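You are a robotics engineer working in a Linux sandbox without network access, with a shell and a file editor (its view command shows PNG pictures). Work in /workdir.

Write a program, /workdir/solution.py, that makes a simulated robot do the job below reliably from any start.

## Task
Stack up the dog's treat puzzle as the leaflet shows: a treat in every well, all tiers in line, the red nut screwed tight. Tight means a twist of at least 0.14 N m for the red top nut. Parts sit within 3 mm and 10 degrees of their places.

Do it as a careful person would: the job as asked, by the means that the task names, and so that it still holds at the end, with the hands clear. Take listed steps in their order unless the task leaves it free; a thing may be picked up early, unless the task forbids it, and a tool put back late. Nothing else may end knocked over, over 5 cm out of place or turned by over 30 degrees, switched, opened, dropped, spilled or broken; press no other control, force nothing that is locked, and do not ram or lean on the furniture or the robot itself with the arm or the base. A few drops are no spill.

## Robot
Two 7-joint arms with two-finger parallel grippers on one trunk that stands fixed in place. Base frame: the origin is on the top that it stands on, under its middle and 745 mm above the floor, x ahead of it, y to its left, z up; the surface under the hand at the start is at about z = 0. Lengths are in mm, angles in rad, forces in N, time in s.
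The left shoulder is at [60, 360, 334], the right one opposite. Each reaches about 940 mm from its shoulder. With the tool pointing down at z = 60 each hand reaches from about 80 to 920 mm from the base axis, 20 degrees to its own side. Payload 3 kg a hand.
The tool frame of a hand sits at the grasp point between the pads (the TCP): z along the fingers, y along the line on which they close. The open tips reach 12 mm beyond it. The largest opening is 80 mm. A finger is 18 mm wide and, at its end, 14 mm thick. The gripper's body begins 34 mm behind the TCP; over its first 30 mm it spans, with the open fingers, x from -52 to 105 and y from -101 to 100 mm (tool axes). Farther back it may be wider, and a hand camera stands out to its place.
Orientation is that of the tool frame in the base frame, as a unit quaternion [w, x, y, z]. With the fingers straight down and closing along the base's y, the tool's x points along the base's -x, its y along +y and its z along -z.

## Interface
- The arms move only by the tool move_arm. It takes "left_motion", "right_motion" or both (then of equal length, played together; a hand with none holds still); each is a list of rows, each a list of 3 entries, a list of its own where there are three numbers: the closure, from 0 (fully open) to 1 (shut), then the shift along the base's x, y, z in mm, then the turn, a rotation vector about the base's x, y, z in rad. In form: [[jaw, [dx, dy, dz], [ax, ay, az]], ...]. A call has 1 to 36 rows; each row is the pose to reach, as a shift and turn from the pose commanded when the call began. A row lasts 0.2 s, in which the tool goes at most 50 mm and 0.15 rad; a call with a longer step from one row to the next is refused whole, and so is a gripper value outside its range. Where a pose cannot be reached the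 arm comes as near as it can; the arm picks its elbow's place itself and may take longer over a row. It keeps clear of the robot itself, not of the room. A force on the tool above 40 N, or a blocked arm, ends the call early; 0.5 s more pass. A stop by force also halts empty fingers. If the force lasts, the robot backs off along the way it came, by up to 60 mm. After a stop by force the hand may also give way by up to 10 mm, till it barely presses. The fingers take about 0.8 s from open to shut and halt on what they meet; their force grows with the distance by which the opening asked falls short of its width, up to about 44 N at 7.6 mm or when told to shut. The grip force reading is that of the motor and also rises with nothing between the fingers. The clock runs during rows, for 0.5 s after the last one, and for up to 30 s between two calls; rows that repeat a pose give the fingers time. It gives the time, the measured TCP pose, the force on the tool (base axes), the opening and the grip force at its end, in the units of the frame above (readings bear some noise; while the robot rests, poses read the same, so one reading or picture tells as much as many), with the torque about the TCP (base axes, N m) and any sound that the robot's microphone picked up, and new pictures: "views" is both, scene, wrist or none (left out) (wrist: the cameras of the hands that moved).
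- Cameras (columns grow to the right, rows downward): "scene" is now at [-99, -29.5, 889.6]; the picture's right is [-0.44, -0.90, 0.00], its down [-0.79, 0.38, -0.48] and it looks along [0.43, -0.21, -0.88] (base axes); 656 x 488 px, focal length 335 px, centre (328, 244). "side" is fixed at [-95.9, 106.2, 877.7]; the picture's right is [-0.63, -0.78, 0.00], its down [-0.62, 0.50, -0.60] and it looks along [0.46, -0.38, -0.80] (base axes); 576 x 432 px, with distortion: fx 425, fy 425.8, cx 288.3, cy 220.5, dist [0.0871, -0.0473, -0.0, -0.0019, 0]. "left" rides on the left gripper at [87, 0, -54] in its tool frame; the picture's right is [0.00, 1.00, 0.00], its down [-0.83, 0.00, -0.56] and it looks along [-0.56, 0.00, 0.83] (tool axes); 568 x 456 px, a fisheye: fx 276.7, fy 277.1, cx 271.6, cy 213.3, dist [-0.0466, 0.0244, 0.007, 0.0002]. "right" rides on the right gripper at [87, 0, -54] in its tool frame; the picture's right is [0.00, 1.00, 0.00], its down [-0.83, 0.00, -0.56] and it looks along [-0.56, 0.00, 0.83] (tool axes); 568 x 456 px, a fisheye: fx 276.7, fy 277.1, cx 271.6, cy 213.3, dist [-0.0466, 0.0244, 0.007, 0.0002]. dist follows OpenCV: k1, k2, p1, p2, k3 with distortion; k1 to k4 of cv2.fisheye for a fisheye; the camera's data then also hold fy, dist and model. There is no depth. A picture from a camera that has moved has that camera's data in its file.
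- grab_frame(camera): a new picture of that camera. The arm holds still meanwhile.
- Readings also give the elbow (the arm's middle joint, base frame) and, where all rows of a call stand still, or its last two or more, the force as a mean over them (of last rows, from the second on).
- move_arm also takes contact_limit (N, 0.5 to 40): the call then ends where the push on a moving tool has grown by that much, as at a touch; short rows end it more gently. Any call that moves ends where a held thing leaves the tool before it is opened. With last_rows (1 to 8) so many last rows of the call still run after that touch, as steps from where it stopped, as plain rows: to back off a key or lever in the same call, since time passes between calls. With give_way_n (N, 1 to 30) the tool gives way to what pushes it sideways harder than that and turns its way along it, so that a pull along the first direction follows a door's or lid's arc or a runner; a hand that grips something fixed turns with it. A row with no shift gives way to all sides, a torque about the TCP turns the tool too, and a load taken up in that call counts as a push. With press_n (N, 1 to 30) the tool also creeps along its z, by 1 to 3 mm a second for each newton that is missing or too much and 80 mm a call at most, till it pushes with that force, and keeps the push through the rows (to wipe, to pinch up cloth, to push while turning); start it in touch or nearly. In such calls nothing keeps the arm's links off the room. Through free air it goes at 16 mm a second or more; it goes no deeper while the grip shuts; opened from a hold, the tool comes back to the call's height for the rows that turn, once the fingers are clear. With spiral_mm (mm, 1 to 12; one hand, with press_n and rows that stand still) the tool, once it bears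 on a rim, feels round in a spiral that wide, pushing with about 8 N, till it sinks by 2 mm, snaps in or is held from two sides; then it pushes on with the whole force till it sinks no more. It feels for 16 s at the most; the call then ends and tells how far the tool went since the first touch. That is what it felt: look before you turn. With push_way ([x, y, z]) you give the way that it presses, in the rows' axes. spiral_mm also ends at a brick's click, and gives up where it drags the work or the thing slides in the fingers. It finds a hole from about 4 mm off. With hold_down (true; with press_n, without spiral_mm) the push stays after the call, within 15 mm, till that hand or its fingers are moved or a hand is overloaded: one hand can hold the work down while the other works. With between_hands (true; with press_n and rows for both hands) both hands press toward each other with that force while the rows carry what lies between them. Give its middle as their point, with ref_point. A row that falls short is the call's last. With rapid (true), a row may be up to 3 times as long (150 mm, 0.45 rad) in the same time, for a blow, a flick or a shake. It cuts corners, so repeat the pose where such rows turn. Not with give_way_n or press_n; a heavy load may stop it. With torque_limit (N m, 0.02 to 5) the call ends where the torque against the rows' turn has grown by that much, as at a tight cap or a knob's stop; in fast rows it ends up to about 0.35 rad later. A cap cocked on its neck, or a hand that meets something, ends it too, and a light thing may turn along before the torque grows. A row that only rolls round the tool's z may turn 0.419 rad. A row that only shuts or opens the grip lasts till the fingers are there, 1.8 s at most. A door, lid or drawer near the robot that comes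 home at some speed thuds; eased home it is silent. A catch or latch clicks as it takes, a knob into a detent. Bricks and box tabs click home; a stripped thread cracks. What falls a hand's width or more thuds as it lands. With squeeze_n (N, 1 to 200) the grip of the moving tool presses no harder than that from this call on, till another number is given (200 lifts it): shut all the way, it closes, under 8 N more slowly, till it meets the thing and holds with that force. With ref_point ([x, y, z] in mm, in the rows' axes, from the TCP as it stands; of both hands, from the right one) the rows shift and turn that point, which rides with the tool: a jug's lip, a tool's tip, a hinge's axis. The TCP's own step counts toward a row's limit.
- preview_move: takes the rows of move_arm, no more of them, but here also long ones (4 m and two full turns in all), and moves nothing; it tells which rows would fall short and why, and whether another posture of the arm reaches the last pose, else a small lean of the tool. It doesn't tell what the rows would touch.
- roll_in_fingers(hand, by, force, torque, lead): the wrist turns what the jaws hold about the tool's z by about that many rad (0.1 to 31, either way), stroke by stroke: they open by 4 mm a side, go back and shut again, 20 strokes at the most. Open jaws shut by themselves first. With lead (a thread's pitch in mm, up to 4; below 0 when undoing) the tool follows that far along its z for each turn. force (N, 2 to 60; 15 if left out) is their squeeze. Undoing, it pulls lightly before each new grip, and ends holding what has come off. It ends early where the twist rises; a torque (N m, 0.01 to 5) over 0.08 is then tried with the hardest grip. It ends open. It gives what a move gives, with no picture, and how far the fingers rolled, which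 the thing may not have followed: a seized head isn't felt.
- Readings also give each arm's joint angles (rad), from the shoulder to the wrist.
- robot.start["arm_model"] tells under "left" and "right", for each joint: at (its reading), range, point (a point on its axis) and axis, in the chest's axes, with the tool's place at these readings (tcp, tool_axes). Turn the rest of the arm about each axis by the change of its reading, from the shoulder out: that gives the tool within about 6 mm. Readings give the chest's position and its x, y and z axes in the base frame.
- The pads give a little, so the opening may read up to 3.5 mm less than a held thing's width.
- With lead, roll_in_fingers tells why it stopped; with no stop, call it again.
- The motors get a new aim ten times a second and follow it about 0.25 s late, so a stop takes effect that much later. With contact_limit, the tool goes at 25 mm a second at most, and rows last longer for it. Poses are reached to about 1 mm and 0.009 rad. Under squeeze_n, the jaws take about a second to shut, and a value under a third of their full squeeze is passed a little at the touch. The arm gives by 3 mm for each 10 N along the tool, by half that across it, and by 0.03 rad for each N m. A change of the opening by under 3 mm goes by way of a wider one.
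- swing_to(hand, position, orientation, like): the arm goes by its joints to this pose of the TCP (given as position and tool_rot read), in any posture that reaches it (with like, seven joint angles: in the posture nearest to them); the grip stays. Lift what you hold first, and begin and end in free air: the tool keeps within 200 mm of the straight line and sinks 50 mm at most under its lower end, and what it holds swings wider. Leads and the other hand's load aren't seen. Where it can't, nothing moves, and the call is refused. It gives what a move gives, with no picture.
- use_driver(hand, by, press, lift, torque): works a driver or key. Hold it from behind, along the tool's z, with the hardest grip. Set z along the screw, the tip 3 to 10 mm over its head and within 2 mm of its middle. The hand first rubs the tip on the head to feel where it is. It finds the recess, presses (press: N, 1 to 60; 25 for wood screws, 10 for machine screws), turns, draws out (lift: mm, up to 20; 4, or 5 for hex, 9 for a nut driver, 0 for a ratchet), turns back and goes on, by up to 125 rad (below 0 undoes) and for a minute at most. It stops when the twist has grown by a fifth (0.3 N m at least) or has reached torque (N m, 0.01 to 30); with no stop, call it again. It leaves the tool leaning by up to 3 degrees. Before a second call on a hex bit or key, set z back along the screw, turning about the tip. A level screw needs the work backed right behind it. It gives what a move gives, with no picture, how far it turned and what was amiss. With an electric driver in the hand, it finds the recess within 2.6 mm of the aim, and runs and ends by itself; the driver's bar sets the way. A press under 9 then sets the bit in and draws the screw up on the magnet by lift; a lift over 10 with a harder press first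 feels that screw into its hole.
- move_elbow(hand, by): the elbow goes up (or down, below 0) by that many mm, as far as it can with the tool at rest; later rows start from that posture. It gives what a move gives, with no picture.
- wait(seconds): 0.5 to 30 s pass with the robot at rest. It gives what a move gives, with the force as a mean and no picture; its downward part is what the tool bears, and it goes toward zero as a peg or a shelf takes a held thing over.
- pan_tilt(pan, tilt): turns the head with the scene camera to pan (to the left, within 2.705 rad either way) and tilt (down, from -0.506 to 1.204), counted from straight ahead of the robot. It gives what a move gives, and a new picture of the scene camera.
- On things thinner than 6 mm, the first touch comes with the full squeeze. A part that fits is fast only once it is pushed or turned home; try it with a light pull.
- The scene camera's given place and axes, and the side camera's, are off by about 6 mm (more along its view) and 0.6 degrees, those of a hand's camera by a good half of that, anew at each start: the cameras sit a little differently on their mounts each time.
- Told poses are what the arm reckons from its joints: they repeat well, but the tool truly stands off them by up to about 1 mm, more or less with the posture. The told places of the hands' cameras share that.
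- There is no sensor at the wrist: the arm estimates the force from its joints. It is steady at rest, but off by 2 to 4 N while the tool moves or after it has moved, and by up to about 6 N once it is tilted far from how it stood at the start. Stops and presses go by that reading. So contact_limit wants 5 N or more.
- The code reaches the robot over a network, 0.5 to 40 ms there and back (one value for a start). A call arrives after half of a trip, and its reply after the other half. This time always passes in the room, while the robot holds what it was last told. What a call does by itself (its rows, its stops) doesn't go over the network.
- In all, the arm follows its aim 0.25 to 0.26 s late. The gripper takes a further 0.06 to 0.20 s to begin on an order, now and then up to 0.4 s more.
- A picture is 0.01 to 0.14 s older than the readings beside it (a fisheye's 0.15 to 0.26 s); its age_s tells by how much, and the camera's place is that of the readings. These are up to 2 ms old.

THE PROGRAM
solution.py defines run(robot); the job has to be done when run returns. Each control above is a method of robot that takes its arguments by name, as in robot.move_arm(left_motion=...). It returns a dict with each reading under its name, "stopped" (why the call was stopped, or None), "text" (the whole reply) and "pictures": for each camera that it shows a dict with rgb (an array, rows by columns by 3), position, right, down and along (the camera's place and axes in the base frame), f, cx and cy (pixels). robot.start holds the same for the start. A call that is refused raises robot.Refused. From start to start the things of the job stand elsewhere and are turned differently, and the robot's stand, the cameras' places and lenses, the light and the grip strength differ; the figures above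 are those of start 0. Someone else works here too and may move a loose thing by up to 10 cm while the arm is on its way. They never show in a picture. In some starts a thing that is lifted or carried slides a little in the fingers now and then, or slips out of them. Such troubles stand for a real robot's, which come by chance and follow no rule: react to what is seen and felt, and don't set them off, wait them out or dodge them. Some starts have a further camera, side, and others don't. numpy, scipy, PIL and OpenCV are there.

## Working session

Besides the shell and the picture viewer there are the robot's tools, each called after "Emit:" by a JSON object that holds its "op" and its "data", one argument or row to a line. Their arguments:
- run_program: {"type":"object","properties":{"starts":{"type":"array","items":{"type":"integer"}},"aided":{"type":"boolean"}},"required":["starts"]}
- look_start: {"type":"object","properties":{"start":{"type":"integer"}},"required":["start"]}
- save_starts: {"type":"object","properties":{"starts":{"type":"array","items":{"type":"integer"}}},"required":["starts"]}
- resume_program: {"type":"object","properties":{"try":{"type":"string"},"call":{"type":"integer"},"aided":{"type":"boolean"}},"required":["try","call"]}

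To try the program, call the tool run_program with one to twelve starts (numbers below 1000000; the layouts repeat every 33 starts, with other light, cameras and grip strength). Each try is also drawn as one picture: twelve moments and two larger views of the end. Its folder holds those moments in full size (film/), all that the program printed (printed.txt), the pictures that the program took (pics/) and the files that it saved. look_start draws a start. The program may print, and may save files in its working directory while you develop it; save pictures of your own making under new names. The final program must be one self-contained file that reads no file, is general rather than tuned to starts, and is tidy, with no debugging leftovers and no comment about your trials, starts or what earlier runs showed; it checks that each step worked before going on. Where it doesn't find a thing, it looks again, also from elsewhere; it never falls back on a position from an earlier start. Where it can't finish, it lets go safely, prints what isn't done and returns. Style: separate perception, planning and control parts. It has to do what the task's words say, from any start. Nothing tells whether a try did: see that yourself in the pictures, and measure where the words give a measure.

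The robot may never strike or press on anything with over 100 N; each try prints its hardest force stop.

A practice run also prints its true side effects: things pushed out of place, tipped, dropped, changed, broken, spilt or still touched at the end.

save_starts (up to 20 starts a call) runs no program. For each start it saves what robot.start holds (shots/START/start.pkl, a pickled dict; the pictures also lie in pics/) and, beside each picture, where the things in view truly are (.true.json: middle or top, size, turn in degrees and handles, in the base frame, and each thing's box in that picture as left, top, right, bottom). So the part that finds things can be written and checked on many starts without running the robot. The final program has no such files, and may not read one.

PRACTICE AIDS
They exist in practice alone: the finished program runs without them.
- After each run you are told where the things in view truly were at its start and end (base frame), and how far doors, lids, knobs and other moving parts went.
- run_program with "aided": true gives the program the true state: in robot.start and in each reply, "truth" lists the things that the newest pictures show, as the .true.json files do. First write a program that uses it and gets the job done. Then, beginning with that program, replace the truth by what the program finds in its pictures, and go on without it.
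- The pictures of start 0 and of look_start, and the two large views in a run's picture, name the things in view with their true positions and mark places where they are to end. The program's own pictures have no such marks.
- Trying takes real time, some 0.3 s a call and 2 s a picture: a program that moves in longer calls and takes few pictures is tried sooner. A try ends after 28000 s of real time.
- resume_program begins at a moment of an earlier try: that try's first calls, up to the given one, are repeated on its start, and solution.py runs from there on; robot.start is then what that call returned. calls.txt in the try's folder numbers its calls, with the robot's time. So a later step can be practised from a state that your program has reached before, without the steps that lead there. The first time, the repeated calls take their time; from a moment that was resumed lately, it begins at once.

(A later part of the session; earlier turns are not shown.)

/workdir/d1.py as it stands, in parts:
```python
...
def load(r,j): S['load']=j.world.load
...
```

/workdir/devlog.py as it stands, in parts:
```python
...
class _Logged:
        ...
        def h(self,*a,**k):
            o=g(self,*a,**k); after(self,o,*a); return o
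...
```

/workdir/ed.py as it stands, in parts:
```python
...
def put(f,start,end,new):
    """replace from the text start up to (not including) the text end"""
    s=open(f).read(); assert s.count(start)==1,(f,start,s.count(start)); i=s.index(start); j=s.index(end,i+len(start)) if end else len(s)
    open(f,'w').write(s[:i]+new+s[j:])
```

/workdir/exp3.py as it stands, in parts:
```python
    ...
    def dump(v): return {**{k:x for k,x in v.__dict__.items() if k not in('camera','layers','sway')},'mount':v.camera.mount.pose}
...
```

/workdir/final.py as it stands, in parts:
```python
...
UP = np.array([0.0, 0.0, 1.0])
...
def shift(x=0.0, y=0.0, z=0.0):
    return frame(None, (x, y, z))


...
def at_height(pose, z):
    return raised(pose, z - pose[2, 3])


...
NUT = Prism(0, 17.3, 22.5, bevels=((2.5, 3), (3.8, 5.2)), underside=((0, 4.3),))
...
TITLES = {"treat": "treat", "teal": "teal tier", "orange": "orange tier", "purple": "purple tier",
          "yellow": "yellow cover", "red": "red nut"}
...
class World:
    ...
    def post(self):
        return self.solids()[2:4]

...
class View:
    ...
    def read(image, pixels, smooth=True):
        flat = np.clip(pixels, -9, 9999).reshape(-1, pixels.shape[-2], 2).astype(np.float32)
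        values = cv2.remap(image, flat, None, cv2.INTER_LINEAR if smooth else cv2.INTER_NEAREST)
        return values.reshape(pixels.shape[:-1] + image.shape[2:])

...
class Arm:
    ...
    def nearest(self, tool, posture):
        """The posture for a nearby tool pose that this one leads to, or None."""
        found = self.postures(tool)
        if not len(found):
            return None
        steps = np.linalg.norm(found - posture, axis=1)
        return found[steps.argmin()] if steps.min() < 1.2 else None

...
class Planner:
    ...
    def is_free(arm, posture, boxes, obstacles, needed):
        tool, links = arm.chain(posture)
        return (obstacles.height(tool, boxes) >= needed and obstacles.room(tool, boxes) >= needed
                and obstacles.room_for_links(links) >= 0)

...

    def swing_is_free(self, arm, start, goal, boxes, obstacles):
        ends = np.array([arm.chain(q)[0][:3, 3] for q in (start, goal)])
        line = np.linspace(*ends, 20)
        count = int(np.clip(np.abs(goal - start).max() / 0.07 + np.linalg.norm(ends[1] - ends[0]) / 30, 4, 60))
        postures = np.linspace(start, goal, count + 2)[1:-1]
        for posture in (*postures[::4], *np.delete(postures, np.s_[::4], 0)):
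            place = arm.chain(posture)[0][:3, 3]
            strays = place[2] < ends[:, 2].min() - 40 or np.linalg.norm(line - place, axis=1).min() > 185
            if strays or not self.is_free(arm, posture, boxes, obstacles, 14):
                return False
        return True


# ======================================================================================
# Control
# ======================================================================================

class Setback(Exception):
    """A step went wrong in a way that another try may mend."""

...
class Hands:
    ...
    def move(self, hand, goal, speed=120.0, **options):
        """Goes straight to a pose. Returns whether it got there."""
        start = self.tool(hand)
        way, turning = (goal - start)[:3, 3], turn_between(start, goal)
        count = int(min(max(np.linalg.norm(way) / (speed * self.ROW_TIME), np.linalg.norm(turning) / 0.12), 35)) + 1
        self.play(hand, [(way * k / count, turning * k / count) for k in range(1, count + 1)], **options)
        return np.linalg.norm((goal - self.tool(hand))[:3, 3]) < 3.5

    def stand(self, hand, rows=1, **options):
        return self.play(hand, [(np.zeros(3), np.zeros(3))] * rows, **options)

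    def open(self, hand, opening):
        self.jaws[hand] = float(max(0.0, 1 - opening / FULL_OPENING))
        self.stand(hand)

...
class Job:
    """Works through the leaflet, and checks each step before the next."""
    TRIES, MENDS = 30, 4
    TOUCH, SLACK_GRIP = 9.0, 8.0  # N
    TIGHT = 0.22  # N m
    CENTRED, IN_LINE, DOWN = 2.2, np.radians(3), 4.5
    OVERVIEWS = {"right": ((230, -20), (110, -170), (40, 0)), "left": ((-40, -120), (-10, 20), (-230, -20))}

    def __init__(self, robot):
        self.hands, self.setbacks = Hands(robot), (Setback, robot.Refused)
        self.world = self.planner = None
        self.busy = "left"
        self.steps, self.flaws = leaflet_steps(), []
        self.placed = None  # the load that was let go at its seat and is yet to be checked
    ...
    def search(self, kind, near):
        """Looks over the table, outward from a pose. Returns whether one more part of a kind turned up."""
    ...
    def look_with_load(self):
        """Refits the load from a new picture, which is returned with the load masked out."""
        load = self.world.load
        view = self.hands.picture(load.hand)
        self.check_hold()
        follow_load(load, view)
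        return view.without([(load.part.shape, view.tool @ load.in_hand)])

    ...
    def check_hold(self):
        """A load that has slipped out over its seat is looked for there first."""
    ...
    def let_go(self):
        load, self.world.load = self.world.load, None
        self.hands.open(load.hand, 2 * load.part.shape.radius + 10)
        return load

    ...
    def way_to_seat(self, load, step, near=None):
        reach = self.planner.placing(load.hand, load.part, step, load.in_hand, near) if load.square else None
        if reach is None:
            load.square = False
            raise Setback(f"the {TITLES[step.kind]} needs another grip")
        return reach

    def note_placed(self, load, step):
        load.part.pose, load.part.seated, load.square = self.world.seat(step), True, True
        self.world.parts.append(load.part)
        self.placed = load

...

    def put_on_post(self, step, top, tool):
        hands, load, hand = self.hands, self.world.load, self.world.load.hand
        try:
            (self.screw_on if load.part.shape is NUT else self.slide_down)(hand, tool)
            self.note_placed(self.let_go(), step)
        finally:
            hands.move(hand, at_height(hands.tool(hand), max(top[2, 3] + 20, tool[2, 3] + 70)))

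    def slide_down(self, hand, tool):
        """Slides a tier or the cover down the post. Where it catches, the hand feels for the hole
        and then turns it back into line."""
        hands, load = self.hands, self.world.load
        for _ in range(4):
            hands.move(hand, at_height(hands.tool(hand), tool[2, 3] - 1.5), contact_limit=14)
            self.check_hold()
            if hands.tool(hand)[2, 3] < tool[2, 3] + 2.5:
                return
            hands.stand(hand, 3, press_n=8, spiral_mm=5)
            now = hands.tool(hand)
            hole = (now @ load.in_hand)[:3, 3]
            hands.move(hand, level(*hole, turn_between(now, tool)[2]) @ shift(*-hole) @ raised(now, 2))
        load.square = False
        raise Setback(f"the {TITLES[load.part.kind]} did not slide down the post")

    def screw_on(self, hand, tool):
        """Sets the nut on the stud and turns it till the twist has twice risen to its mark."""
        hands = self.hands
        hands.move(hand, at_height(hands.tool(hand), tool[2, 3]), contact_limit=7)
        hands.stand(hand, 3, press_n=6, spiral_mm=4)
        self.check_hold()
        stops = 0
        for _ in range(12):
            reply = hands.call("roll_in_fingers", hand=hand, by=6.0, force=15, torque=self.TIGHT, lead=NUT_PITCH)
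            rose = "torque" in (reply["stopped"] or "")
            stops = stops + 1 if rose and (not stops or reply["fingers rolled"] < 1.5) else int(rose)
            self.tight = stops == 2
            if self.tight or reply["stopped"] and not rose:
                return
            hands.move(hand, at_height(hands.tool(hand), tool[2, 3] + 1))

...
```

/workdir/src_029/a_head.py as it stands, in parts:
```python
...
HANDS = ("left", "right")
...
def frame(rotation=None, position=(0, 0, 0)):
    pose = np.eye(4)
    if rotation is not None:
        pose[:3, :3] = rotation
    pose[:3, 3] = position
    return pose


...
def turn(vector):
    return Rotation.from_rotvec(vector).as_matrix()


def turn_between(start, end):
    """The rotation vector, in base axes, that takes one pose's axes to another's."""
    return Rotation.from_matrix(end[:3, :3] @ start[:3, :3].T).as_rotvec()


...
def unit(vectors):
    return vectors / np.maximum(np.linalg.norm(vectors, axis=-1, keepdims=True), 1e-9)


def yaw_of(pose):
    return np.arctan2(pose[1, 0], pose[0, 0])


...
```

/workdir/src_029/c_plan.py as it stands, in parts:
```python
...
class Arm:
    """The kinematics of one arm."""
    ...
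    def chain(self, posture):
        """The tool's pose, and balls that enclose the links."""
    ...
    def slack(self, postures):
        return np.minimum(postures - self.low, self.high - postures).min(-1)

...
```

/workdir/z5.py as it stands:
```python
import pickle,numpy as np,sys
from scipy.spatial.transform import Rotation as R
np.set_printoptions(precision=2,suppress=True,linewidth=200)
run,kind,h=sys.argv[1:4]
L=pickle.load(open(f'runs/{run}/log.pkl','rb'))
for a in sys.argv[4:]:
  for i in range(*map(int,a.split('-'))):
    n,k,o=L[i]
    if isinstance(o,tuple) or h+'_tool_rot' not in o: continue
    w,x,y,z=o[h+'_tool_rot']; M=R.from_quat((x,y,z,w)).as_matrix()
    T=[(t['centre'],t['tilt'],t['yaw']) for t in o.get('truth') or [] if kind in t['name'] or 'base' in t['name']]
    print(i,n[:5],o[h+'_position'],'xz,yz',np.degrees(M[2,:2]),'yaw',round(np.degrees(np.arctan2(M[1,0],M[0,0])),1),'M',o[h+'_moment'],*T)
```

```bash
cd /workdir && cat > z7.py <<'E'
import pickle,numpy as np
exec(open('src/a_head.py').read()+open('src/c_plan.py').read())
np.set_printoptions(precision=2,suppress=True,linewidth=220)
rows=pickle.load(open('swings.pkl','rb'))
for r in rows:
    if r['stop']:
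        st=pickle.load(open(f"runs/{r['run']}/log.pkl",'rb'))[0][2]; arm=Arm(st,r['h'])
        T=arm.chain(r['q1'])[0]; f=(r['q1'][6]-r['q0'][6])/(r['like'][6]-r['q0'][6])
        print(r['run'],r['i'],'force',r['f'],'frac',round(f,2),'at',T[:3,3],'up',T[2,:3],'yaw',round(yaw_of(T),2))
        for t in (0,.2,.4,.5,.6,.7,.8,.9,1):
            q=r['q0']+(r['like']-r['q0'])*t; T=arm.chain(q)[0]; print('   ',t,T[:3,3],T[2,:3],round(yaw_of(T),2),q)
        print('    ',r['q1'])
E
python3 z7.py
```

```text
026_start34 243 force 5.0 frac 0.89 at [ 409.14 -282.68  165.79] up [ 0.  0. -1.] yaw -0.29
    0 [474.1  -93.76 115.64] [-0.  0. -1.] -2.62 [ 0.83  0.5   0.01  1.97 -0.01  0.67  1.36]
    0.2 [ 467.35 -140.    125.87] [-0.  0. -1.] 2.77 [ 0.88  0.55  0.01  1.84 -0.02  0.75  0.53]
    0.4 [ 455.46 -184.65  136.65] [ 0.  0. -1.] 1.88 [ 0.93  0.61  0.02  1.71 -0.02  0.82 -0.31]
    0.5 [ 447.67 -206.17  142.21] [ 0.  0. -1.] 1.43 [ 0.95  0.64  0.02  1.65 -0.02  0.86 -0.73]
    0.6 [ 438.7  -227.05  147.88] [ 0.  0. -1.] 0.99 [ 0.98  0.66  0.02  1.58 -0.02  0.89 -1.14]
    0.7 [ 428.62 -247.22  153.63] [ 0. -0. -1.] 0.54 [ 1.01  0.69  0.02  1.52 -0.02  0.93 -1.56]
    0.8 [ 417.46 -266.62  159.46] [ 0. -0. -1.] 0.1 [ 1.03  0.72  0.03  1.45 -0.02  0.97 -1.98]
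    0.9 [ 405.28 -285.17  165.36] [ 0. -0. -1.] -0.35 [ 1.06  0.75  0.03  1.39 -0.03  1.   -2.4 ]
    1 [ 392.15 -302.82  171.31] [ 0. -0. -1.] -0.79 [ 1.08  0.78  0.03  1.32 -0.03  1.04 -2.81]
     [ 1.09  0.74 -0.03  1.4   0.02  1.   -2.37]
026_start49 278 force 6.9 frac 0.92 at [658.98 -46.8  381.19] up [ 0.18 -0.19 -0.97] yaw -0.9
    0 [ 304.35 -300.34  182.53] [ 0.26  0.   -0.97] -2.1 [ 0.26  1.07  1.2   1.65 -0.94  0.97 -3.58]
    0.2 [ 397.6  -259.99  180.13] [ 0.12 -0.01 -0.99] -1.85 [ 0.26  0.94  1.04  1.58 -0.83  1.03 -3.5 ]
    0.4 [ 488.95 -208.97  206.93] [ 0.03 -0.06 -1.  ] -1.59 [ 0.27  0.81  0.88  1.52 -0.72  1.08 -3.42]
    0.5 [ 531.35 -179.91  230.64] [ 0.01 -0.1  -1.  ] -1.45 [ 0.27  0.75  0.8   1.49 -0.67  1.11 -3.38]
    0.6 [ 570.33 -148.73  260.62] [ 0.01 -0.14 -0.99] -1.31 [ 0.27  0.68  0.72  1.45 -0.61  1.14 -3.34]
    0.7 [ 605.07 -115.61  296.25] [ 0.02 -0.17 -0.98] -1.18 [ 0.27  0.62  0.65  1.42 -0.56  1.17 -3.3 ]
    0.8 [634.87 -80.71 336.85] [ 0.05 -0.2  -0.98] -1.04 [ 0.27  0.56  0.57  1.39 -0.5   1.2  -3.26]
    0.9 [659.13 -44.21 381.64] [ 0.1  -0.22 -0.97] -0.91 [ 0.27  0.49  0.49  1.35 -0.45  1.23 -3.22]
    1 [677.37  -6.29 429.8 ] [ 0.15 -0.23 -0.96] -0.78 [ 0.28  0.43  0.41  1.32 -0.4   1.26 -3.17]
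     [ 0.22  0.46  0.53  1.44 -0.41  1.11 -3.21]
026_start9 389 force 26.4 frac 2.23 at [ 376.64 -122.45  112.36] up [ 0.7   0.   -0.72] yaw -0.52
    0 [ 471.1  -167.66  112.34] [ 0.7  -0.   -0.72] -1.15 [ 1.12  0.31 -0.46  2.4  -0.83  0.88 -0.65]
    0.2 [ 457.59 -158.68  111.93] [ 0.71 -0.01 -0.7 ] -1.03 [ 1.32  0.3  -0.62  2.46 -0.9   0.81 -0.64]
    0.4 [ 441.84 -149.17  112.51] [ 0.72 -0.01 -0.69] -0.91 [ 1.53  0.3  -0.79  2.52 -0.98  0.74 -0.64]
    0.5 [ 432.96 -144.36  112.91] [ 0.72 -0.01 -0.69] -0.84 [ 1.63  0.29 -0.87  2.55 -1.01  0.7  -0.64]
    0.6 [ 423.33 -139.6   113.26] [ 0.72 -0.01 -0.69] -0.78 [ 1.73  0.29 -0.95  2.58 -1.05  0.67 -0.63]
    0.7 [ 412.92 -134.97  113.47] [ 0.72 -0.01 -0.7 ] -0.72 [ 1.83  0.29 -1.03  2.61 -1.08  0.63 -0.63]
    0.8 [ 401.68 -130.56  113.48] [ 0.71 -0.01 -0.7 ] -0.65 [ 1.93  0.29 -1.12  2.64 -1.12  0.6  -0.63]
    0.9 [ 389.58 -126.43  113.23] [ 0.7  -0.   -0.71] -0.59 [ 2.04  0.28 -1.2   2.68 -1.16  0.56 -0.63]
    1 [ 376.61 -122.68  112.67] [ 0.69 -0.   -0.72] -0.52 [ 2.14  0.28 -1.28  2.71 -1.19  0.53 -0.63]
     [ 2.08  0.24 -1.22  2.7  -1.23  0.57 -0.6 ]
028_start56 222 force 41.0 frac 0.86 at [ 322.76 -245.66  180.91] up [ 0.01  0.01 -1.  ] yaw 2.13
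    0 [187.33  -5.08 154.81] [ 0.01 -0.01 -1.  ] 0.78 [ 1.41 -0.13 -0.18  2.76 -0.06  0.52 -1.08]
    0.2 [223.27 -68.98 169.53] [ 0.03  0.02 -1.  ] 1.1 [ 1.35  0.02 -0.14  2.53 -0.05  0.6  -0.79]
    0.4 [ 255.64 -129.36  178.85] [ 0.03  0.04 -1.  ] 1.41 [ 1.29  0.17 -0.09  2.29 -0.05  0.69 -0.5 ]
    0.5 [ 270.8  -157.81  181.52] [ 0.02  0.04 -1.  ] 1.57 [ 1.26  0.24 -0.07  2.18 -0.04  0.73 -0.35]
    0.6 [ 285.49 -184.87  182.96] [ 0.01  0.04 -1.  ] 1.72 [ 1.23  0.31 -0.05  2.06 -0.04  0.77 -0.2 ]
    0.7 [ 299.92 -210.32  183.27] [ 0.01  0.04 -1.  ] 1.88 [ 1.2   0.39 -0.03  1.94 -0.04  0.81 -0.06]
    0.8 [ 314.25 -233.96  182.57] [-0.    0.03 -1.  ] 2.03 [ 1.18  0.46 -0.    1.83 -0.03  0.85  0.09]
    0.9 [ 328.7  -255.59  181.  ] [-0.    0.02 -1.  ] 2.19 [ 1.15  0.54  0.02  1.71 -0.03  0.9   0.23]
    1 [ 343.46 -274.98  178.69] [ 0.  0. -1.] 2.35 [ 1.12  0.61  0.04  1.59 -0.03  0.94  0.38]
     [ 1.13  0.51  0.04  1.75 -0.03  0.89  0.17]
028_start65 335 force 7.9 frac 0.64 at [ 529.77 -297.08  110.18] up [-0.11  0.   -0.99] yaw -1.51
    0 [ 556.48 -550.97  104.81] [ 0.26  0.   -0.97] 2.29 [-0.43  0.42  0.03  2.1   0.14  0.86  0.35]
    0.2 [ 562.6 -464.6  106.6] [ 0.22  0.16 -0.96] 3.11 [-0.26  0.38  0.03  2.16  0.15  0.86 -0.3 ]
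    0.4 [ 553.96 -381.29  108.16] [ 0.09  0.28 -0.96] -2.38 [-0.1   0.34  0.02  2.22  0.15  0.86 -0.94]
    0.5 [ 544.45 -341.57  108.84] [-0.    0.3  -0.95] -2.0 [-0.02  0.32  0.02  2.24  0.16  0.86 -1.26]
    0.6 [ 531.72 -303.51  109.47] [-0.09  0.29 -0.95] -1.61 [ 0.06  0.3   0.02  2.27  0.16  0.86 -1.58]
    0.7 [ 515.99 -267.38  110.03] [-0.18  0.25 -0.95] -1.22 [ 0.15  0.28  0.02  2.3   0.16  0.86 -1.91]
    0.8 [ 497.47 -233.43  110.53] [-0.26  0.19 -0.95] -0.82 [ 0.23  0.26  0.02  2.33  0.17  0.86 -2.23]
    0.9 [ 476.44 -201.85  110.96] [-0.31  0.1  -0.94] -0.42 [ 0.31  0.24  0.02  2.36  0.17  0.86 -2.55]
    1 [ 453.13 -172.83  111.32] [-0.34 -0.   -0.94] 0.0 [ 0.39  0.22  0.01  2.39  0.17  0.86 -2.87]
     [ 0.08  0.2   0.04  2.48  0.24  0.46 -1.72]
030_start78 372 force 5.5 frac 0.62 at [ 279.01 -112.85   56.13] up [ 0.45  0.   -0.89] yaw 2.89
    0 [ 223.04 -103.74  210.91] [ 0. -0. -1.] 0.78 [ 0.91  0.01  0.33  2.4  -0.01  0.73 -1.12]
    0.2 [ 249.75 -108.84  138.36] [-0.08 -0.07 -0.99] 1.48 [ 0.7   0.22  0.46  2.41  0.02  0.5  -0.54]
    0.4 [ 268.2  -109.99   83.4 ] [-0.07 -0.25 -0.97] 2.22 [0.48 0.42 0.6  2.42 0.04 0.27 0.05]
    0.5 [ 276.62 -111.13   64.91] [ 0.   -0.34 -0.94] 2.59 [0.38 0.52 0.67 2.42 0.06 0.16 0.35]
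    0.6 [ 286.39 -112.97   53.16] [ 0.13 -0.41 -0.9 ] 2.96 [0.27 0.62 0.74 2.43 0.07 0.04 0.64]
    0.7 [ 299.03 -115.07   48.3 ] [ 0.3  -0.42 -0.86] -2.96 [ 0.16  0.73  0.81  2.43  0.08 -0.07  0.94]
    0.8 [ 315.9  -116.42   50.17] [ 0.48 -0.36 -0.8 ] -2.58 [ 0.06  0.83  0.88  2.44  0.09 -0.19  1.23]
    0.9 [ 338.   -115.5    58.25] [ 0.64 -0.22 -0.74] -2.13 [-0.05  0.93  0.94  2.44  0.11 -0.3   1.52]
    1 [ 365.73 -110.44   71.71] [ 0.74 -0.   -0.67] -1.57 [-0.16  1.03  1.01  2.44  0.12 -0.42  1.82]
     [0.6  0.6  0.46 2.06 0.08 0.87 0.71]
```

```bash
cd /workdir && python3 z5.py 030_start78 purple left 368-376 | cut -c1-200; cat > z8.py <<'E'
import pickle,numpy as np
exec(open('src/a_head.py').read()+open('src/c_plan.py').read())
np.set_printoptions(precision=2,suppress=True,linewidth=220)
rows=pickle.load(open('swings.pkl','rb'))
st=pickle.load(open(f"runs/030_start78/log.pkl",'rb'))[0][2]; arms={h:Arm(st,h) for h in HANDS}
print(arms['left'].low,arms['left'].high)
def path(arm,a,b,n=25):
    u0,u1=(arm.chain(q)[0][2,:3] for q in (a,b))
    for t in np.linspace(0,1,n):
        q=a+(b-a)*t; T=arm.chain(q)[0]; u=unit(u0+(u1-u0)*t); now=T[2,:3]
        ax=np.cross(u,now); ang=np.arctan2(np.linalg.norm(ax),u@now)
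        yield q,T@frame(turn(unit(ax)*ang)),ang
def ik(arm,T,q):
    for _ in range(12):
        C=arm.chain(q)[0]; e=np.r_[(T-C)[:3,3]/300,turn_between(C,T)]
        if np.abs(e).max()<1e-3: break
        J=np.array([np.r_[(D-C)[:3,3]/300,turn_between(C,D)]/1e-4 for D in (arm.chain(q+d)[0] for d in np.eye(7)*1e-4)]).T
        q=q+J.T@np.linalg.solve(J@J.T+1e-3*np.eye(6),e)
    return q,np.abs(e).max()
out=[]
for r in rows:
    if r['f']<3: continue
    arm=arms[r['h']]; P=list(path(arm,r['q0'],r['like'],13))
    Q=[ik(arm,T,q) for q,T,a in P]
    r['dev']=max(p[2] for p in P); r['slack']=min(arm.slack(q) for q,e in Q); r['err']=max(e for q,e in Q); r['dq']=max(np.abs(q-p[0]).max() for (q,e),p in zip(Q,P))
    r['which']=np.argmin([np.minimum(q-arm.low,arm.high-q) for q,e in Q])%7+1
    out.append(r)
pickle.dump(out,open('swings2.pkl','wb'))
for r in out:
    if r['ref']: print('REF',r['run'],r['i'],r['h'][0],'dev %.2f slack %.2f (q%d) err %.3f dq %.2f'%(r['dev'],r['slack'],r['which'],r['err'],r['dq']))
ok=[r for r in out if not r['ref']]
print(len(ok))
for r in sorted(ok,key=lambda r:-r['dev'])[:22]: print('ok ',r['run'],r['i'],r['h'][0],'dev %.2f slack %.2f (q%d) err %.3f dq %.2f'%(r['dev'],r['slack'],r['which'],r['err'],r['dq']))
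print(np.percentile([r['dev'] for r in ok],[50,75,90,95]),np.percentile([r['slack'] for r in ok],[0,1,5,10]))
E
python3 z8.py
```

```text
368 move_ [187.1, -37.0, 96.6] xz,yz [-25.97   0.1 ] yaw -43.2 M [0.16, -0.08, -0.01] ([357.0, -266.0, 99.0], 0, -45.0) ([357.0, -265.0, 74.0], 0, -45.0)
369 wait [187.1, -37.0, 96.6] xz,yz [-25.97   0.1 ] yaw -43.2 M [0.1, -0.05, 0.07] ([357.0, -266.0, 99.0], 0, -45.0) ([357.0, -265.0, 74.0], 0, -45.0)
371 swing [223.4, -103.3, 210.1] xz,yz [ 0.15 -0.06] yaw 44.7 M [0.28, -0.08, -0.09] ([357.0, -266.0, 99.0], 0, -45.0) ([357.0, -265.0, 74.0], 0, -45.0)
372 swing [279.3, -112.6, 56.1] xz,yz [25.55  0.26] yaw 165.7 M [0.32, 0.16, 0.06] ([359.0, -267.0, 99.0], 0, -47.0) ([358.0, -266.0, 74.0], 0, -45.0)
373 wait [279.3, -112.5, 56.0] xz,yz [25.55  0.26] yaw 165.7 M [0.4, 0.17, 0.04] ([359.0, -267.0, 99.0], 0, -47.0) ([358.0, -266.0, 74.0], 0, -45.0)
375 move_ [327.7, -63.0, 96.3] xz,yz [25.54  0.15] yaw 165.6 M [0.36, 0.03, 0.04] ([359.0, -267.0, 99.0], 0, -47.0) ([358.0, -266.0, 74.0], 0, -45.0)
[-2.86 -1.73 -2.86  0.1  -2.86 -0.58 -3.65] [2.86 1.73 2.86 3.04 2.86 3.12 2.08]
REF 025_start2 85 r dev 0.98 slack 0.42 (q4) err 0.001 dq 1.18
REF 025_start2 86 r dev 0.98 slack 0.52 (q4) err 0.001 dq 1.20
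REF 025_start2 88 r dev 0.97 slack 0.32 (q4) err 0.001 dq 1.15
REF 025_start2 90 r dev 0.97 slack 0.34 (q4) err 0.000 dq 1.07
REF 025_start7 48 l dev 0.79 slack 0.04 (q4) err 0.001 dq 0.87
REF 025_start7 50 l dev 0.75 slack 0.06 (q4) err 0.001 dq 0.75
REF 025_start7 51 l dev 0.69 slack 0.03 (q4) err 0.001 dq 0.64
REF 025_start7 53 l dev 0.75 slack 0.09 (q7) err 0.000 dq 0.69
REF 025_start7 57 l dev 0.30 slack 0.23 (q6) err 0.001 dq 0.65
REF 026_start12 270 r dev 0.19 slack 0.09 (q4) err 0.001 dq 0.29
REF 026_start12 272 r dev 0.42 slack 0.12 (q4) err 0.001 dq 0.54
REF 026_start38 45 l dev 0.13 slack 0.11 (q4) err 0.027 dq 0.66
REF 028_start54 264 l dev 0.37 slack -0.35 (q4) err 0.498 dq 1.25
REF 028_start54 265 l dev 0.39 slack 0.23 (q4) err 0.303 dq 1.00
REF 028_start54 266 l dev 0.37 slack 0.45 (q4) err 0.166 dq 0.55
REF 028_start54 267 l dev 0.38 slack -0.29 (q4) err 0.516 dq 1.55
REF 028_start54 268 l dev 0.34 slack -0.07 (q4) err 0.578 dq 0.73
REF 028_start54 269 l dev 0.35 slack -0.76 (q4) err 0.289 dq 1.37
REF 028_start54 270 l dev 0.34 slack -0.03 (q4) err 0.503 dq 1.05
REF 028_start54 271 l dev 0.34 slack -0.64 (q4) err 1.065 dq 1.46
REF 028_start54 272 l dev 0.31 slack -0.20 (q4) err 0.603 dq 1.23
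REF 028_start54 273 l dev 0.32 slack 0.08 (q4) err 0.330 dq 0.67
REF 028_start54 274 l dev 0.31 slack -0.35 (q4) err 0.417 dq 1.16
REF 028_start54 275 l dev 0.31 slack -0.52 (q4) err 0.298 dq 1.33
REF 028_start54 276 l dev 0.28 slack -0.39 (q4) err 0.253 dq 1.21
REF 028_start54 277 l dev 0.29 slack -0.17 (q4) err 0.461 dq 0.76
REF 028_start54 278 l dev 0.28 slack -0.39 (q4) err 0.111 dq 1.36
REF 028_start54 279 l dev 0.28 slack -0.38 (q4) err 0.190 dq 1.13
REF 028_start54 280 l dev 0.13 slack -0.25 (q4) err 0.121 dq 0.86
REF 028_start54 281 l dev 0.14 slack -0.15 (q4) err 0.077 dq 0.85
REF 028_start54 283 l dev 0.11 slack 0.26 (q4) err 0.023 dq 0.55
REF 028_start54 285 l dev 0.12 slack -0.03 (q4) err 0.048 dq 0.69
REF 028_start54 286 l dev 0.09 slack 0.12 (q4) err 0.027 dq 0.56
REF 028_start60 313 l dev 0.38 slack -0.24 (q4) err 0.216 dq 1.15
REF 028_start60 314 l dev 0.37 slack 0.08 (q4) err 0.192 dq 0.66
REF 028_start60 315 l dev 0.36 slack -0.88 (q4) err 0.446 dq 1.68
REF 028_start60 317 l dev 0.38 slack -0.13 (q4) err 0.879 dq 1.14
REF 028_start60 318 l dev 0.35 slack -0.72 (q4) err 0.704 dq 1.58
REF 028_start60 319 l dev 0.34 slack -0.35 (q4) err 0.163 dq 1.24
REF 028_start60 320 l dev 0.34 slack -0.16 (q4) err 0.422 dq 1.07
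REF 028_start60 322 l dev 0.31 slack 0.06 (q4) err 0.065 dq 1.01
REF 028_start60 323 l dev 0.28 slack 0.07 (q4) err 0.038 dq 0.98
REF 028_start60 325 l dev 0.29 slack 0.09 (q4) err 0.152 dq 1.01
REF 028_start60 326 l dev 0.30 slack -0.35 (q4) err 0.104 dq 1.35
REF 028_start60 327 l dev 0.29 slack -0.21 (q4) err 0.123 dq 1.13
REF 028_start60 328 l dev 0.25 slack 0.03 (q4) err 0.052 dq 1.01
REF 028_start60 329 l dev 0.25 slack -0.16 (q4) err 0.112 dq 1.14
REF 028_start60 330 l dev 0.26 slack -0.21 (q4) err 0.091 dq 1.22
REF 028_start60 331 l dev 0.25 slack 0.01 (q4) err 0.244 dq 0.84
REF 030_start75 272 l dev 0.31 slack 0.28 (q4) err 0.124 dq 0.82
REF 030_start75 274 l dev 0.32 slack -0.18 (q4) err 0.061 dq 1.12
REF 030_start75 276 l dev 0.31 slack -0.23 (q4) err 0.129 dq 1.26
REF 030_start75 277 l dev 0.31 slack -0.00 (q4) err 0.214 dq 0.85
REF 030_start75 278 l dev 0.29 slack -0.19 (q4) err 0.204 dq 0.90
REF 030_start75 279 l dev 0.29 slack 0.36 (q4) err 0.146 dq 0.84
369
ok  026_start3 327 r dev 1.29 slack 0.13 (q7) err 0.000 dq 1.13
ok  025_start0 87 r dev 0.97 slack 0.40 (q7) err 0.001 dq 1.23
ok  025_start2 93 r dev 0.95 slack 0.17 (q7) err 0.001 dq 0.98
ok  026_start6 242 l dev 0.82 slack 0.75 (q2) err 0.001 dq 1.10
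ok  025_start2 47 r dev 0.74 slack 0.79 (q2) err 0.000 dq 0.99
ok  026_start53 409 r dev 0.69 slack 0.86 (q2) err 0.001 dq 0.75
ok  028_start59 250 l dev 0.69 slack 0.71 (q4) err 0.001 dq 0.75
ok  028_start59 296 l dev 0.69 slack 0.12 (q7) err 0.001 dq 0.74
ok  025_start4 47 l dev 0.67 slack 0.42 (q7) err 0.001 dq 0.75
ok  028_start65 385 r dev 0.67 slack 0.19 (q4) err 0.001 dq 0.81
ok  026_start38 252 r dev 0.66 slack 0.13 (q7) err 0.001 dq 0.78
ok  025_start4 125 l dev 0.65 slack 0.74 (q2) err 0.000 dq 0.59
ok  028_start62 167 r dev 0.65 slack 0.15 (q4) err 0.001 dq 0.86
ok  030_start78 372 l dev 0.55 slack 0.16 (q6) err 0.000 dq 0.78
ok  026_start9 244 r dev 0.54 slack 0.91 (q7) err 0.001 dq 0.52
ok  025_start7 189 l dev 0.51 slack 0.28 (q4) err 0.000 dq 0.59
ok  028_start58 261 r dev 0.47 slack 0.53 (q4) err 0.001 dq 0.58
ok  030_start75 104 l dev 0.46 slack 0.47 (q6) err 0.001 dq 0.78
ok  026_start49 72 l dev 0.44 slack 0.88 (q2) err 0.001 dq 0.39
ok  026_start12 392 r dev 0.43 slack 1.00 (q4) err 0.001 dq 0.35
ok  025_start0 49 r dev 0.42 slack 0.40 (q7) err 0.001 dq 0.31
ok  030_start75 158 r dev 0.39 slack 0.43 (q7) err 0.001 dq 0.54
[0.01 0.07 0.19 0.44] [-0.01  0.07  0.09  0.13]
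```

```bash
cd /workdir && cat > z9.py <<'E'
import pickle,numpy as np,glob,sys
from scipy.spatial.transform import Rotation as R
tot=0;caught=0
for d in sorted(sum((glob.glob(f'runs/{a}_*/log.pkl') for a in sys.argv[1:]),[])):
    L=pickle.load(open(d,'rb')); i=0; last=-99; groups=[]
    for i,(n,k,o) in enumerate(L):
        if k.get('contact_limit')==14:
            if i-last>7: groups.append([])
            groups[-1].append(i); last=i
    for g in groups:
        tot+=1
        k,o=L[g[0]][1:]; h=[x[:-7] for x in k if 'motion' in x][0]
        def info(i):
            o=L[i][2]; p=np.array(o[h+'_position']); T=[t for t in o.get('truth') or [] if ('tier' in t['name'] or 'cover' in t['name'])]
            B=[t for t in o.get('truth') or [] if 'base' in t['name']]
            t=min(T,key=lambda t:np.linalg.norm(t['centre']-p+[0,0,8])) if T else None
            return p,t,B[0] if B else None
        p,t,b=info(g[0]-1)
        if len(g)>1:
            caught+=1
            print(d[5:-8],g[0],h[0],t and t['name'][:6],'lever',t and round(np.linalg.norm((t['centre']-p)[:2])),'off',t and b and np.subtract(t['centre'],b['centre'])[:2],'tilt',t and t['tilt'],'->',[(round(info(i)[1]['centre'][2]),info(i)[1]['tilt']) for i in g if info(i)[1]], b and b['centre'][:2], info(g[-1]+3)[2] and info(g[-1]+3)[2]['centre'])
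print(tot,caught)
E
python3 z9.py 028 030
```

```text
028_start55 212 l orange lever 39 off [ 1. -1.] tilt 0 -> [(135, 4), (79, 2)] [357.0, -265.0] [357.0, -265.0, 74.0]
028_start57 158 l orange lever 39 off [ 0. -1.] tilt 0 -> [(133, 1), (77, 0)] [357.0, -265.0] [357.0, -265.0, 74.0]
028_start57 228 l purple lever 39 off [ 2. -2.] tilt 1 -> [(122, 8), (120, 8), (118, 7), (116, 6)] [357.0, -265.0] [356.0, -262.0, 74.0]
028_start57 265 l purple lever 38 off [2. 0.] tilt 0 -> [(132, 1), (99, 0)] [356.0, -262.0] [356.0, -262.0, 74.0]
028_start58 161 l orange lever 38 off [-1. -1.] tilt 1 -> [(133, 1), (77, 0)] [357.0, -265.0] [357.0, -265.0, 74.0]
028_start59 228 l purple lever 37 off [ 1. -1.] tilt 0 -> [(132, 3), (99, 1)] [357.0, -265.0] [357.0, -264.0, 74.0]
028_start60 119 r teal p lever 52 off [ 2. -3.] tilt 1 -> [(125, 10), (123, 10), (121, 8), (119, 6)] [357.0, -265.0] [352.0, -260.0, 74.0]
028_start60 226 l orange lever 40 off [ 1. -2.] tilt 2 -> [(134, 2), (77, 1)] [352.0, -260.0] [352.0, -260.0, 74.0]
028_start63 298 l yellow lever 1 off [ 0. -1.] tilt 0 -> [(128, 0), (117, 0)] [357.0, -265.0] [357.0, -265.0, 74.0]
028_start65 192 l orange lever 55 off [ 0. -1.] tilt 0 -> [(136, 5), (120, 7), (119, 7), (117, 6)] [357.0, -265.0] [364.0, -267.0, 74.0]
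030_start75 163 r teal p lever 30 off [0. 0.] tilt 1 -> [(56, 1), (55, 0)] [357.0, -265.0] [355.0, -264.0, 74.0]
030_start78 275 l purple lever 37 off [ 0. -1.] tilt 0 -> [(134, 4), (114, 4), (113, 4), (111, 4)] [357.0, -265.0] [357.0, -265.0, 74.0]
030_start78 315 l purple lever 39 off [ 0. -1.] tilt 0 -> [(135, 4), (113, 4), (109, 4), (108, 4)] [357.0, -265.0] [357.0, -265.0, 74.0]
61 13
```

```bash
cd /workdir && grep -l "middrop" runs/*/printed.txt | tr '\n' ' '; echo; cat slips.py | head -30; cat > z10.py <<'E'
import pickle,numpy as np,glob,sys
# changes of seated slabs' twist and seated treats' place after they were placed
for d in sorted(sum((glob.glob(f'runs/{a}_*/log.pkl') for a in sys.argv[1:]),[])):
    L=pickle.load(open(d,'rb')); last={}; base=None; ev=[]
    for i,(n,k,o) in enumerate(L):
        if not isinstance(o,dict) or not o.get('truth'): continue
        B=[t for t in o['truth'] if 'base' in t['name']]
        if not B: continue
        b=B[0]
        for t in o['truth']:
            if ('tier' in t['name'] or 'cover' in t['name']) and np.hypot(*np.subtract(t['centre'],b['centre'])[:2])<2.5 and t['tilt']<2 and min(abs(t['centre'][2]-z) for z in (55,77,99,117))<1.5:
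                tw=(t['yaw']-b['yaw']+90)%180-90
                if t['name'] in last and abs(tw-last[t['name']])>1.5: ev.append((i,t['name'][:6],last[t['name']],tw))
                if t['name'] not in last or abs(tw-last[t['name']])>1.5: last[t['name']]=tw
    P=open(d.replace('log.pkl','printed.txt')).read()
    print(d[5:-8],'middrop' in P,P.count('not between the fingers'),ev)
E
python3 z10.py 02[2-8] 030 | grep -v "False . \[\]"
```

```text
runs/023_start3/printed.txt runs/023_start6/printed.txt runs/026_start12/printed.txt runs/026_start3/printed.txt runs/026_start6/printed.txt runs/026_start9/printed.txt 
import pickle,glob,numpy as np,sys
for fn in sorted(glob.glob(f'runs/{sys.argv[1]}*/log.pkl')):
    L=pickle.load(open(fn,'rb')); held=None
    for i,(n,k,o) in enumerate(L):
        if not isinstance(o,dict) or 'clock' not in o: continue
        if n=='move_arm' and 'squeeze_n' in k:
            h=[x.split('_')[0] for x in k if 'motion' in x][0]; held=(h,o['clock'],np.array(o[h+'_position']),o[h+'_opening'],i)
            T0=[x[2]['truth'] for x in L[:i] if isinstance(x[2],dict) and x[2].get('truth')]
        elif held:
            h=held[0]
            if n=='move_arm' and h+'_motion' in k and k[h+'_motion'][0][0]<1: held=None
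            elif o[h+'_opening']<9 or 'left the tool' in (o['stopped'] or ''):
                print(fn[5:-8],i,n,f'w{held[3]} dt {o["clock"]-held[1]:.1f} from',held[2].round(),'at',np.round(o[h+'_position']),o.get('sound') or '')
                seen={(t['name'],*np.round(np.array(t['centre'])/3)) for T in T0 for t in T}; out=set()
                for x in L[i:i+25]:
                    for t in (x[2].get('truth') or []) if isinstance(x[2],dict) else []:
                        if (t['name'],*np.round(np.array(t['centre'])/3)) not in seen and t['centre'][2]<66: out.add((t['name'],*t['centre'],t['tilt']))
                print('    ',sorted(out)[:3]); held=None
022_start2 False 1 [(166, 'orange', -3.0, 0.0)]
023_start3 True 5 []
023_start6 True 2 []
024_start21 False 0 [(142, 'teal p', 0.0, -2.0)]
024_start23 False 0 [(147, 'orange', 0.0, 4.0)]
026_start12 True 5 [(332, 'purple', 0.0, -2.0)]
026_start3 True 4 []
026_start38 False 0 [(280, 'orange', 0.0, 2.0)]
026_start6 True 6 [(141, 'teal p', 0.0, 2.0)]
026_start9 True 7 []
028_start57 False 0 [(267, 'purple', -2.0, 0.0)]
028_start59 False 0 [(230, 'purple', -1.0, 1.0)]
028_start60 False 1 [(229, 'orange', -3.0, 0.0)]
028_start63 False 0 [(300, 'yellow', -2.0, 0.0)]
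030_start78 False 0 [(372, 'purple', 0.0, -2.0)]
```

```bash
cd /workdir && python3 - <<'E'
import glob,re,numpy as np
S=[]
for f in sorted(glob.glob('runs/028_*/trace.txt')+glob.glob('runs/030_*/trace.txt')+glob.glob('runs/026_*/trace.txt')):
    for l in open(f):
        m=re.search(r'check treat (\w+) (\d)v \[(\S+) (\S+)\] true off \[(\S+) (\S+)',l)
        if m: S.append((m[1]=='True',int(m[2]),*map(float,m.groups()[2:])))
S=np.array(S); ok=S[S[:,0]>0]; seen=np.hypot(ok[:,2],ok[:,3]); true=np.hypot(ok[:,4],ok[:,5])
print(len(S),len(ok),'seen pct',np.percentile(seen,[50,75,90,95,99]).round(2),'true',np.percentile(true,[50,75,90,95,99]).round(2))
e=np.minimum(np.hypot(ok[:,2]-ok[:,4],ok[:,3]-ok[:,5]),np.hypot(ok[:,2]+ok[:,4],ok[:,3]+ok[:,5])); print('err',np.percentile(e,[50,90,99]).round(2))
print(S[S[:,0]==0]); print(ok[(true>2.05)|(seen>1.6)])
E
```

```text
146 144 seen pct [0.64 1.   1.22 1.43 2.  ] true [0.7  1.57 1.57 2.1  2.77]
err [0.64 1.3  2.13]
[[ 0.   2.  -1.9 -1.6 -0.7 -1.4]
 [ 0.   2.   1.8 -1.8  0.7 -1.4]]
[[ 1.   2.  -0.5  1.7  0.7  0. ]
 [ 1.   1.  -0.9 -0.9  2.1  0. ]
 [ 1.   1.  -0.8  0.2  0.7 -4.2]
 [ 1.   2.  -0.6 -0.   2.2  0. ]
 [ 1.   2.   1.2 -1.5  1.4  0.7]
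 [ 1.   1.   1.3  1.2 -0.7 -1.4]
 [ 1.   1.  -0.3 -1.5  0.   2.1]
 [ 1.   2.   0.9  1.8 -0.7 -1.4]
 [ 1.   1.   0.3  2.1 -0.  -0.7]
 [ 1.   1.  -0.4 -0.7  0.   2.1]
 [ 1.   1.  -0.2 -1.  -0.   2.1]
 [ 1.   2.  -1.4  1.4  2.2 -1.4]
 [ 1.   1.  -0.3  1.   0.7 -2.8]
 [ 1.   1.  -0.7 -0.2  1.4  2.1]]
```

```bash
cd /workdir && cat ed.py && python3 - <<'E'
from ed import *
put(C,'    def swing_is_free(self',None,'') if False else None
s=open(C).read(); i=s.index('    def swing_is_free(self')
s=s[:i]+'''    def swing_is_free(self, arm, start, goal, boxes, obstacles):
        """The joints turn evenly in a swing, but with a load the robot bends its way so that the lean does."""
        ends = np.array([arm.chain(posture)[0] for posture in (start, goal)])
        line = np.linspace(*ends[:, :3, 3], 20)
        count = int(np.clip(np.abs(goal - start).max() / 0.07 + np.linalg.norm(line[-1] - line[0]) / 30, 4, 60))
        shares = np.linspace(0, 1, count + 2)[1:-1]
        for share in (*shares[::4], *np.delete(shares, np.s_[::4])):
            posture = start + (goal - start) * share
            tool = arm.chain(posture)[0]
            strays = tool[2, 3] < line[:, 2].min() - 40 or np.linalg.norm(line - tool[:3, 3], axis=1).min() > 185
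            if strays or not self.is_free(arm, posture, boxes, obstacles, 14):
                return False
            bend = np.cross(unit((1 - share, share) @ ends[:, 2, :3]), tool[2, :3])
            if self.world.load and np.linalg.norm(bend) > 0.03:
                posture = arm.nearest(tool @ frame(turn(unit(bend) * np.arcsin(np.linalg.norm(bend)))), posture)
                if posture is None or not self.is_free(arm, posture, boxes, obstacles, 14):
                    return False
        return True
'''
open(C,'w').write(s)
s=open(D).read(); i=s.index('    def put_on_post(self'); j=s.index('    def screw_on(self')
s=s[:i]+'''    def put_on_post(self, step, top, tool):
        hands, load, hand = self.hands, self.world.load, self.world.load.hand
        try:
            if load.part.shape is NUT:
                self.screw_on(hand, tool)
            else:
                self.slide_down(step, tool)
            self.note_placed(self.let_go(), step)
        finally:
            hands.move(hand, at_height(hands.tool(hand), max(top[2, 3] + 20, tool[2, 3] + 70)))

    def slide_down(self, step, tool):
        """Slides a tier or the cover down the post. Where it catches, it pivots between the pads:
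        the hand then feels for the hole, and turns it level and into line again."""
        hands, load, hand = self.hands, self.world.load, self.world.load.hand
        for _ in range(4):
            hands.move(hand, at_height(hands.tool(hand), tool[2, 3] - 1.5), contact_limit=14)
            self.check_hold()
            if hands.tool(hand)[2, 3] < tool[2, 3] + 2.5:
                return
            hands.stand(hand, 3, press_n=8, spiral_mm=5)
            self.look_with_load()
            tool = self.way_to_seat(load, step, near=tool).poses[-1]
            off_seat = ((hands.tool(hand) - tool) @ load.in_hand)[:3, 3]
            hands.move(hand, shift(*off_seat + UP) @ tool)
        load.square = False
        raise Setback(f"the {TITLES[load.part.kind]} did not slide down the post")

'''+s[j:]
s=s.replace("CENTRED, IN_LINE, DOWN = 2.2, np.radians(3), 4.5","CENTRED, IN_LINE, DOWN = 1.9, np.radians(1.2), 4.5")
open(D,'w').write(s)
E
cat pall.sh; cat t_route.py; sed -n 1,60p plantest.py
```

```text
A,B,C,D='src/a_head.py','src/b_see.py','src/c_plan.py','src/d_control.py'
def sub(f,a,b):
    s=open(f).read(); assert s.count(a)==1,(f,a,s.count(a)); open(f,'w').write(s.replace(a,b))
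def put(f,start,end,new):
    """replace from the text start up to (not including) the text end"""
    s=open(f).read(); assert s.count(start)==1,(f,start,s.count(start)); i=s.index(start); j=s.index(end,i+len(start)) if end else len(s)
    open(f,'w').write(s[:i]+new+s[j:])
export OMP_NUM_THREADS=1; timeout 560 python3 plantest.py 'range(0,33,2)' $1 > p0.txt 2>&1 & timeout 560 python3 plantest.py 'range(1,33,2)' $1 > p1.txt 2>&1; wait; cat p0.txt p1.txt | grep -E 'DRAG|NO|LOOP|CLEAR|^  |Error|missing' | sed 's/\[relay [^>]*> [lr] [^]]*\]/r/g'
import sys,time,pickle,numpy as np
for f in ('src/a_head.py','src/c_plan.py'): exec(compile(open(f).read(),f,'exec'))
np.set_printoptions(precision=1,suppress=True,linewidth=200)
def case(c):
    w=World(c['board'],c['base'],c['leaflet'],[Part(*p) for p in c['parts']]); return Planner(c['start'],w)
CASES=pickle.load(open('noroute.pkl','rb'))
if __name__=='__main__':
  for c in CASES:
    P=case(c); t=time.time(); r=P.route(c['hand'],c['a'],c['b'],c['boxes'],c['idle']); arm=P.arms[c['hand']]
    print(f'{time.time()-t:.1f}s',c['a'],c['b'],r and [('S' if s else 'm')+str(arm.chain(q)[0][:3,3].round()) for s,q in r])
import sys,time,numpy as np
for f in ('src/a_head.py','src/c_plan.py','devworld.py','dbgplan.py'): exec(compile(open(f).read(),f,'exec'))
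from tools_truth import truth,start
np.set_printoptions(precision=0,suppress=True,linewidth=200)
def desc(r): 
    T=r.poses[-1]; return f"{r.hand[0]} p{np.degrees(np.arcsin(T[2,0])):.0f} r{np.degrees(np.arcsin(T[2,1])):.0f} c{r.cost:.1f}"
def simulate(s,w,verbose):
    t0=time.time(); P=Planner(start(s),w); busy='left'; out=[]; q={h:PARKED[h] for h in HANDS}
    def go(r,boxes,tag):
        rt=P.route(r.hand,q[r.hand],r.posture,boxes)
        if rt is None: out.append(f'NOROUTE-{tag}{P.arms[r.hand].chain(q[r.hand])[0][:3,3]}{P.arms[r.hand].chain(r.posture)[0][:3,3]}')
        q[r.hand]=r.posture
    for step in leaflet_steps():
        for k in range(5):
            if not w.loose(step.kind): out.append('missing'); break
            pk=P.pick(step,busy)
            if pk is None:
                part=w.loose(step.kind)[0]; t=time.time(); d=P.drag(part,busy)
                if d: out.append(f'[DRAG {step.kind} {part.pose[:2,3]} {desc(d.reach)} {d.way} {time.time()-t:.0f}s]'); part.pose=shift(*d.way)@part.pose; continue
            pk=pk or P.clearing_pick(w.loose(step.kind),busy)
            if pk is None and verbose: why_pick(P,w.loose(step.kind)[0])
            if pk is None: out.append(f'NOPICK {step.kind} {[p.pose[:3,3] for p in w.loose(step.kind)]}'); w.parts.remove(w.loose(step.kind)[0]); break
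            h=pk.reach.hand; part=pk.part
            if h!=busy: go(Reach(busy,[],PARKED[busy],0),hand_boxes(50),'park')
            busy=h; go(pk.reach,hand_boxes(pk.grip.opening),'pick'); w.parts.remove(part)
            G=pk.grip.in_hand; bx=np.vstack([hand_boxes(2*part.shape.radius),load_boxes(part.shape,G)])
            if pk.to_seat:
                pl=P.placing(h,part,step,G); go(pl,bx,'place')
                if pk.cost>5: out.append(f'[{step.kind} {part.pose[:2,3]} {desc(pk.reach)} o{pk.grip.opening:.0f} x{G[0,3]:.0f}]')
                part.pose=w.seat(step); part.seated=True; w.parts.append(part); break
            la=P.laying(h,part,G,step if part.kind==step.kind else None)
            H=la and la.poses[-1]@G
            if la is None or pk.cost>9.5 or part.kind!=step.kind: out.append(f'[{"relay" if part.kind==step.kind else "CLEAR"} {part.kind} {part.pose[:2,3]} t{np.degrees(tilt_of(part.pose)):.0f} {desc(pk.reach)} o{pk.grip.opening:.0f} > {desc(la) if la else "NOLAY"}]')
            else: out.append('R')
            if la is None: break
            go(la,bx,'lay'); part.pose=level(H[0,3],H[1,3],10+part.shape.height/2,yaw_of(H)) if tilt_of(H)<.9 else H; w.parts.append(part)
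        else: out.append('LOOP')
    print(s,f'{time.time()-t0:.0f}s',' '.join(out),flush=True)
if __name__=='__main__':
    for s in eval(sys.argv[1]): simulate(s,truth_world(truth(s)),len(sys.argv)>2)
```

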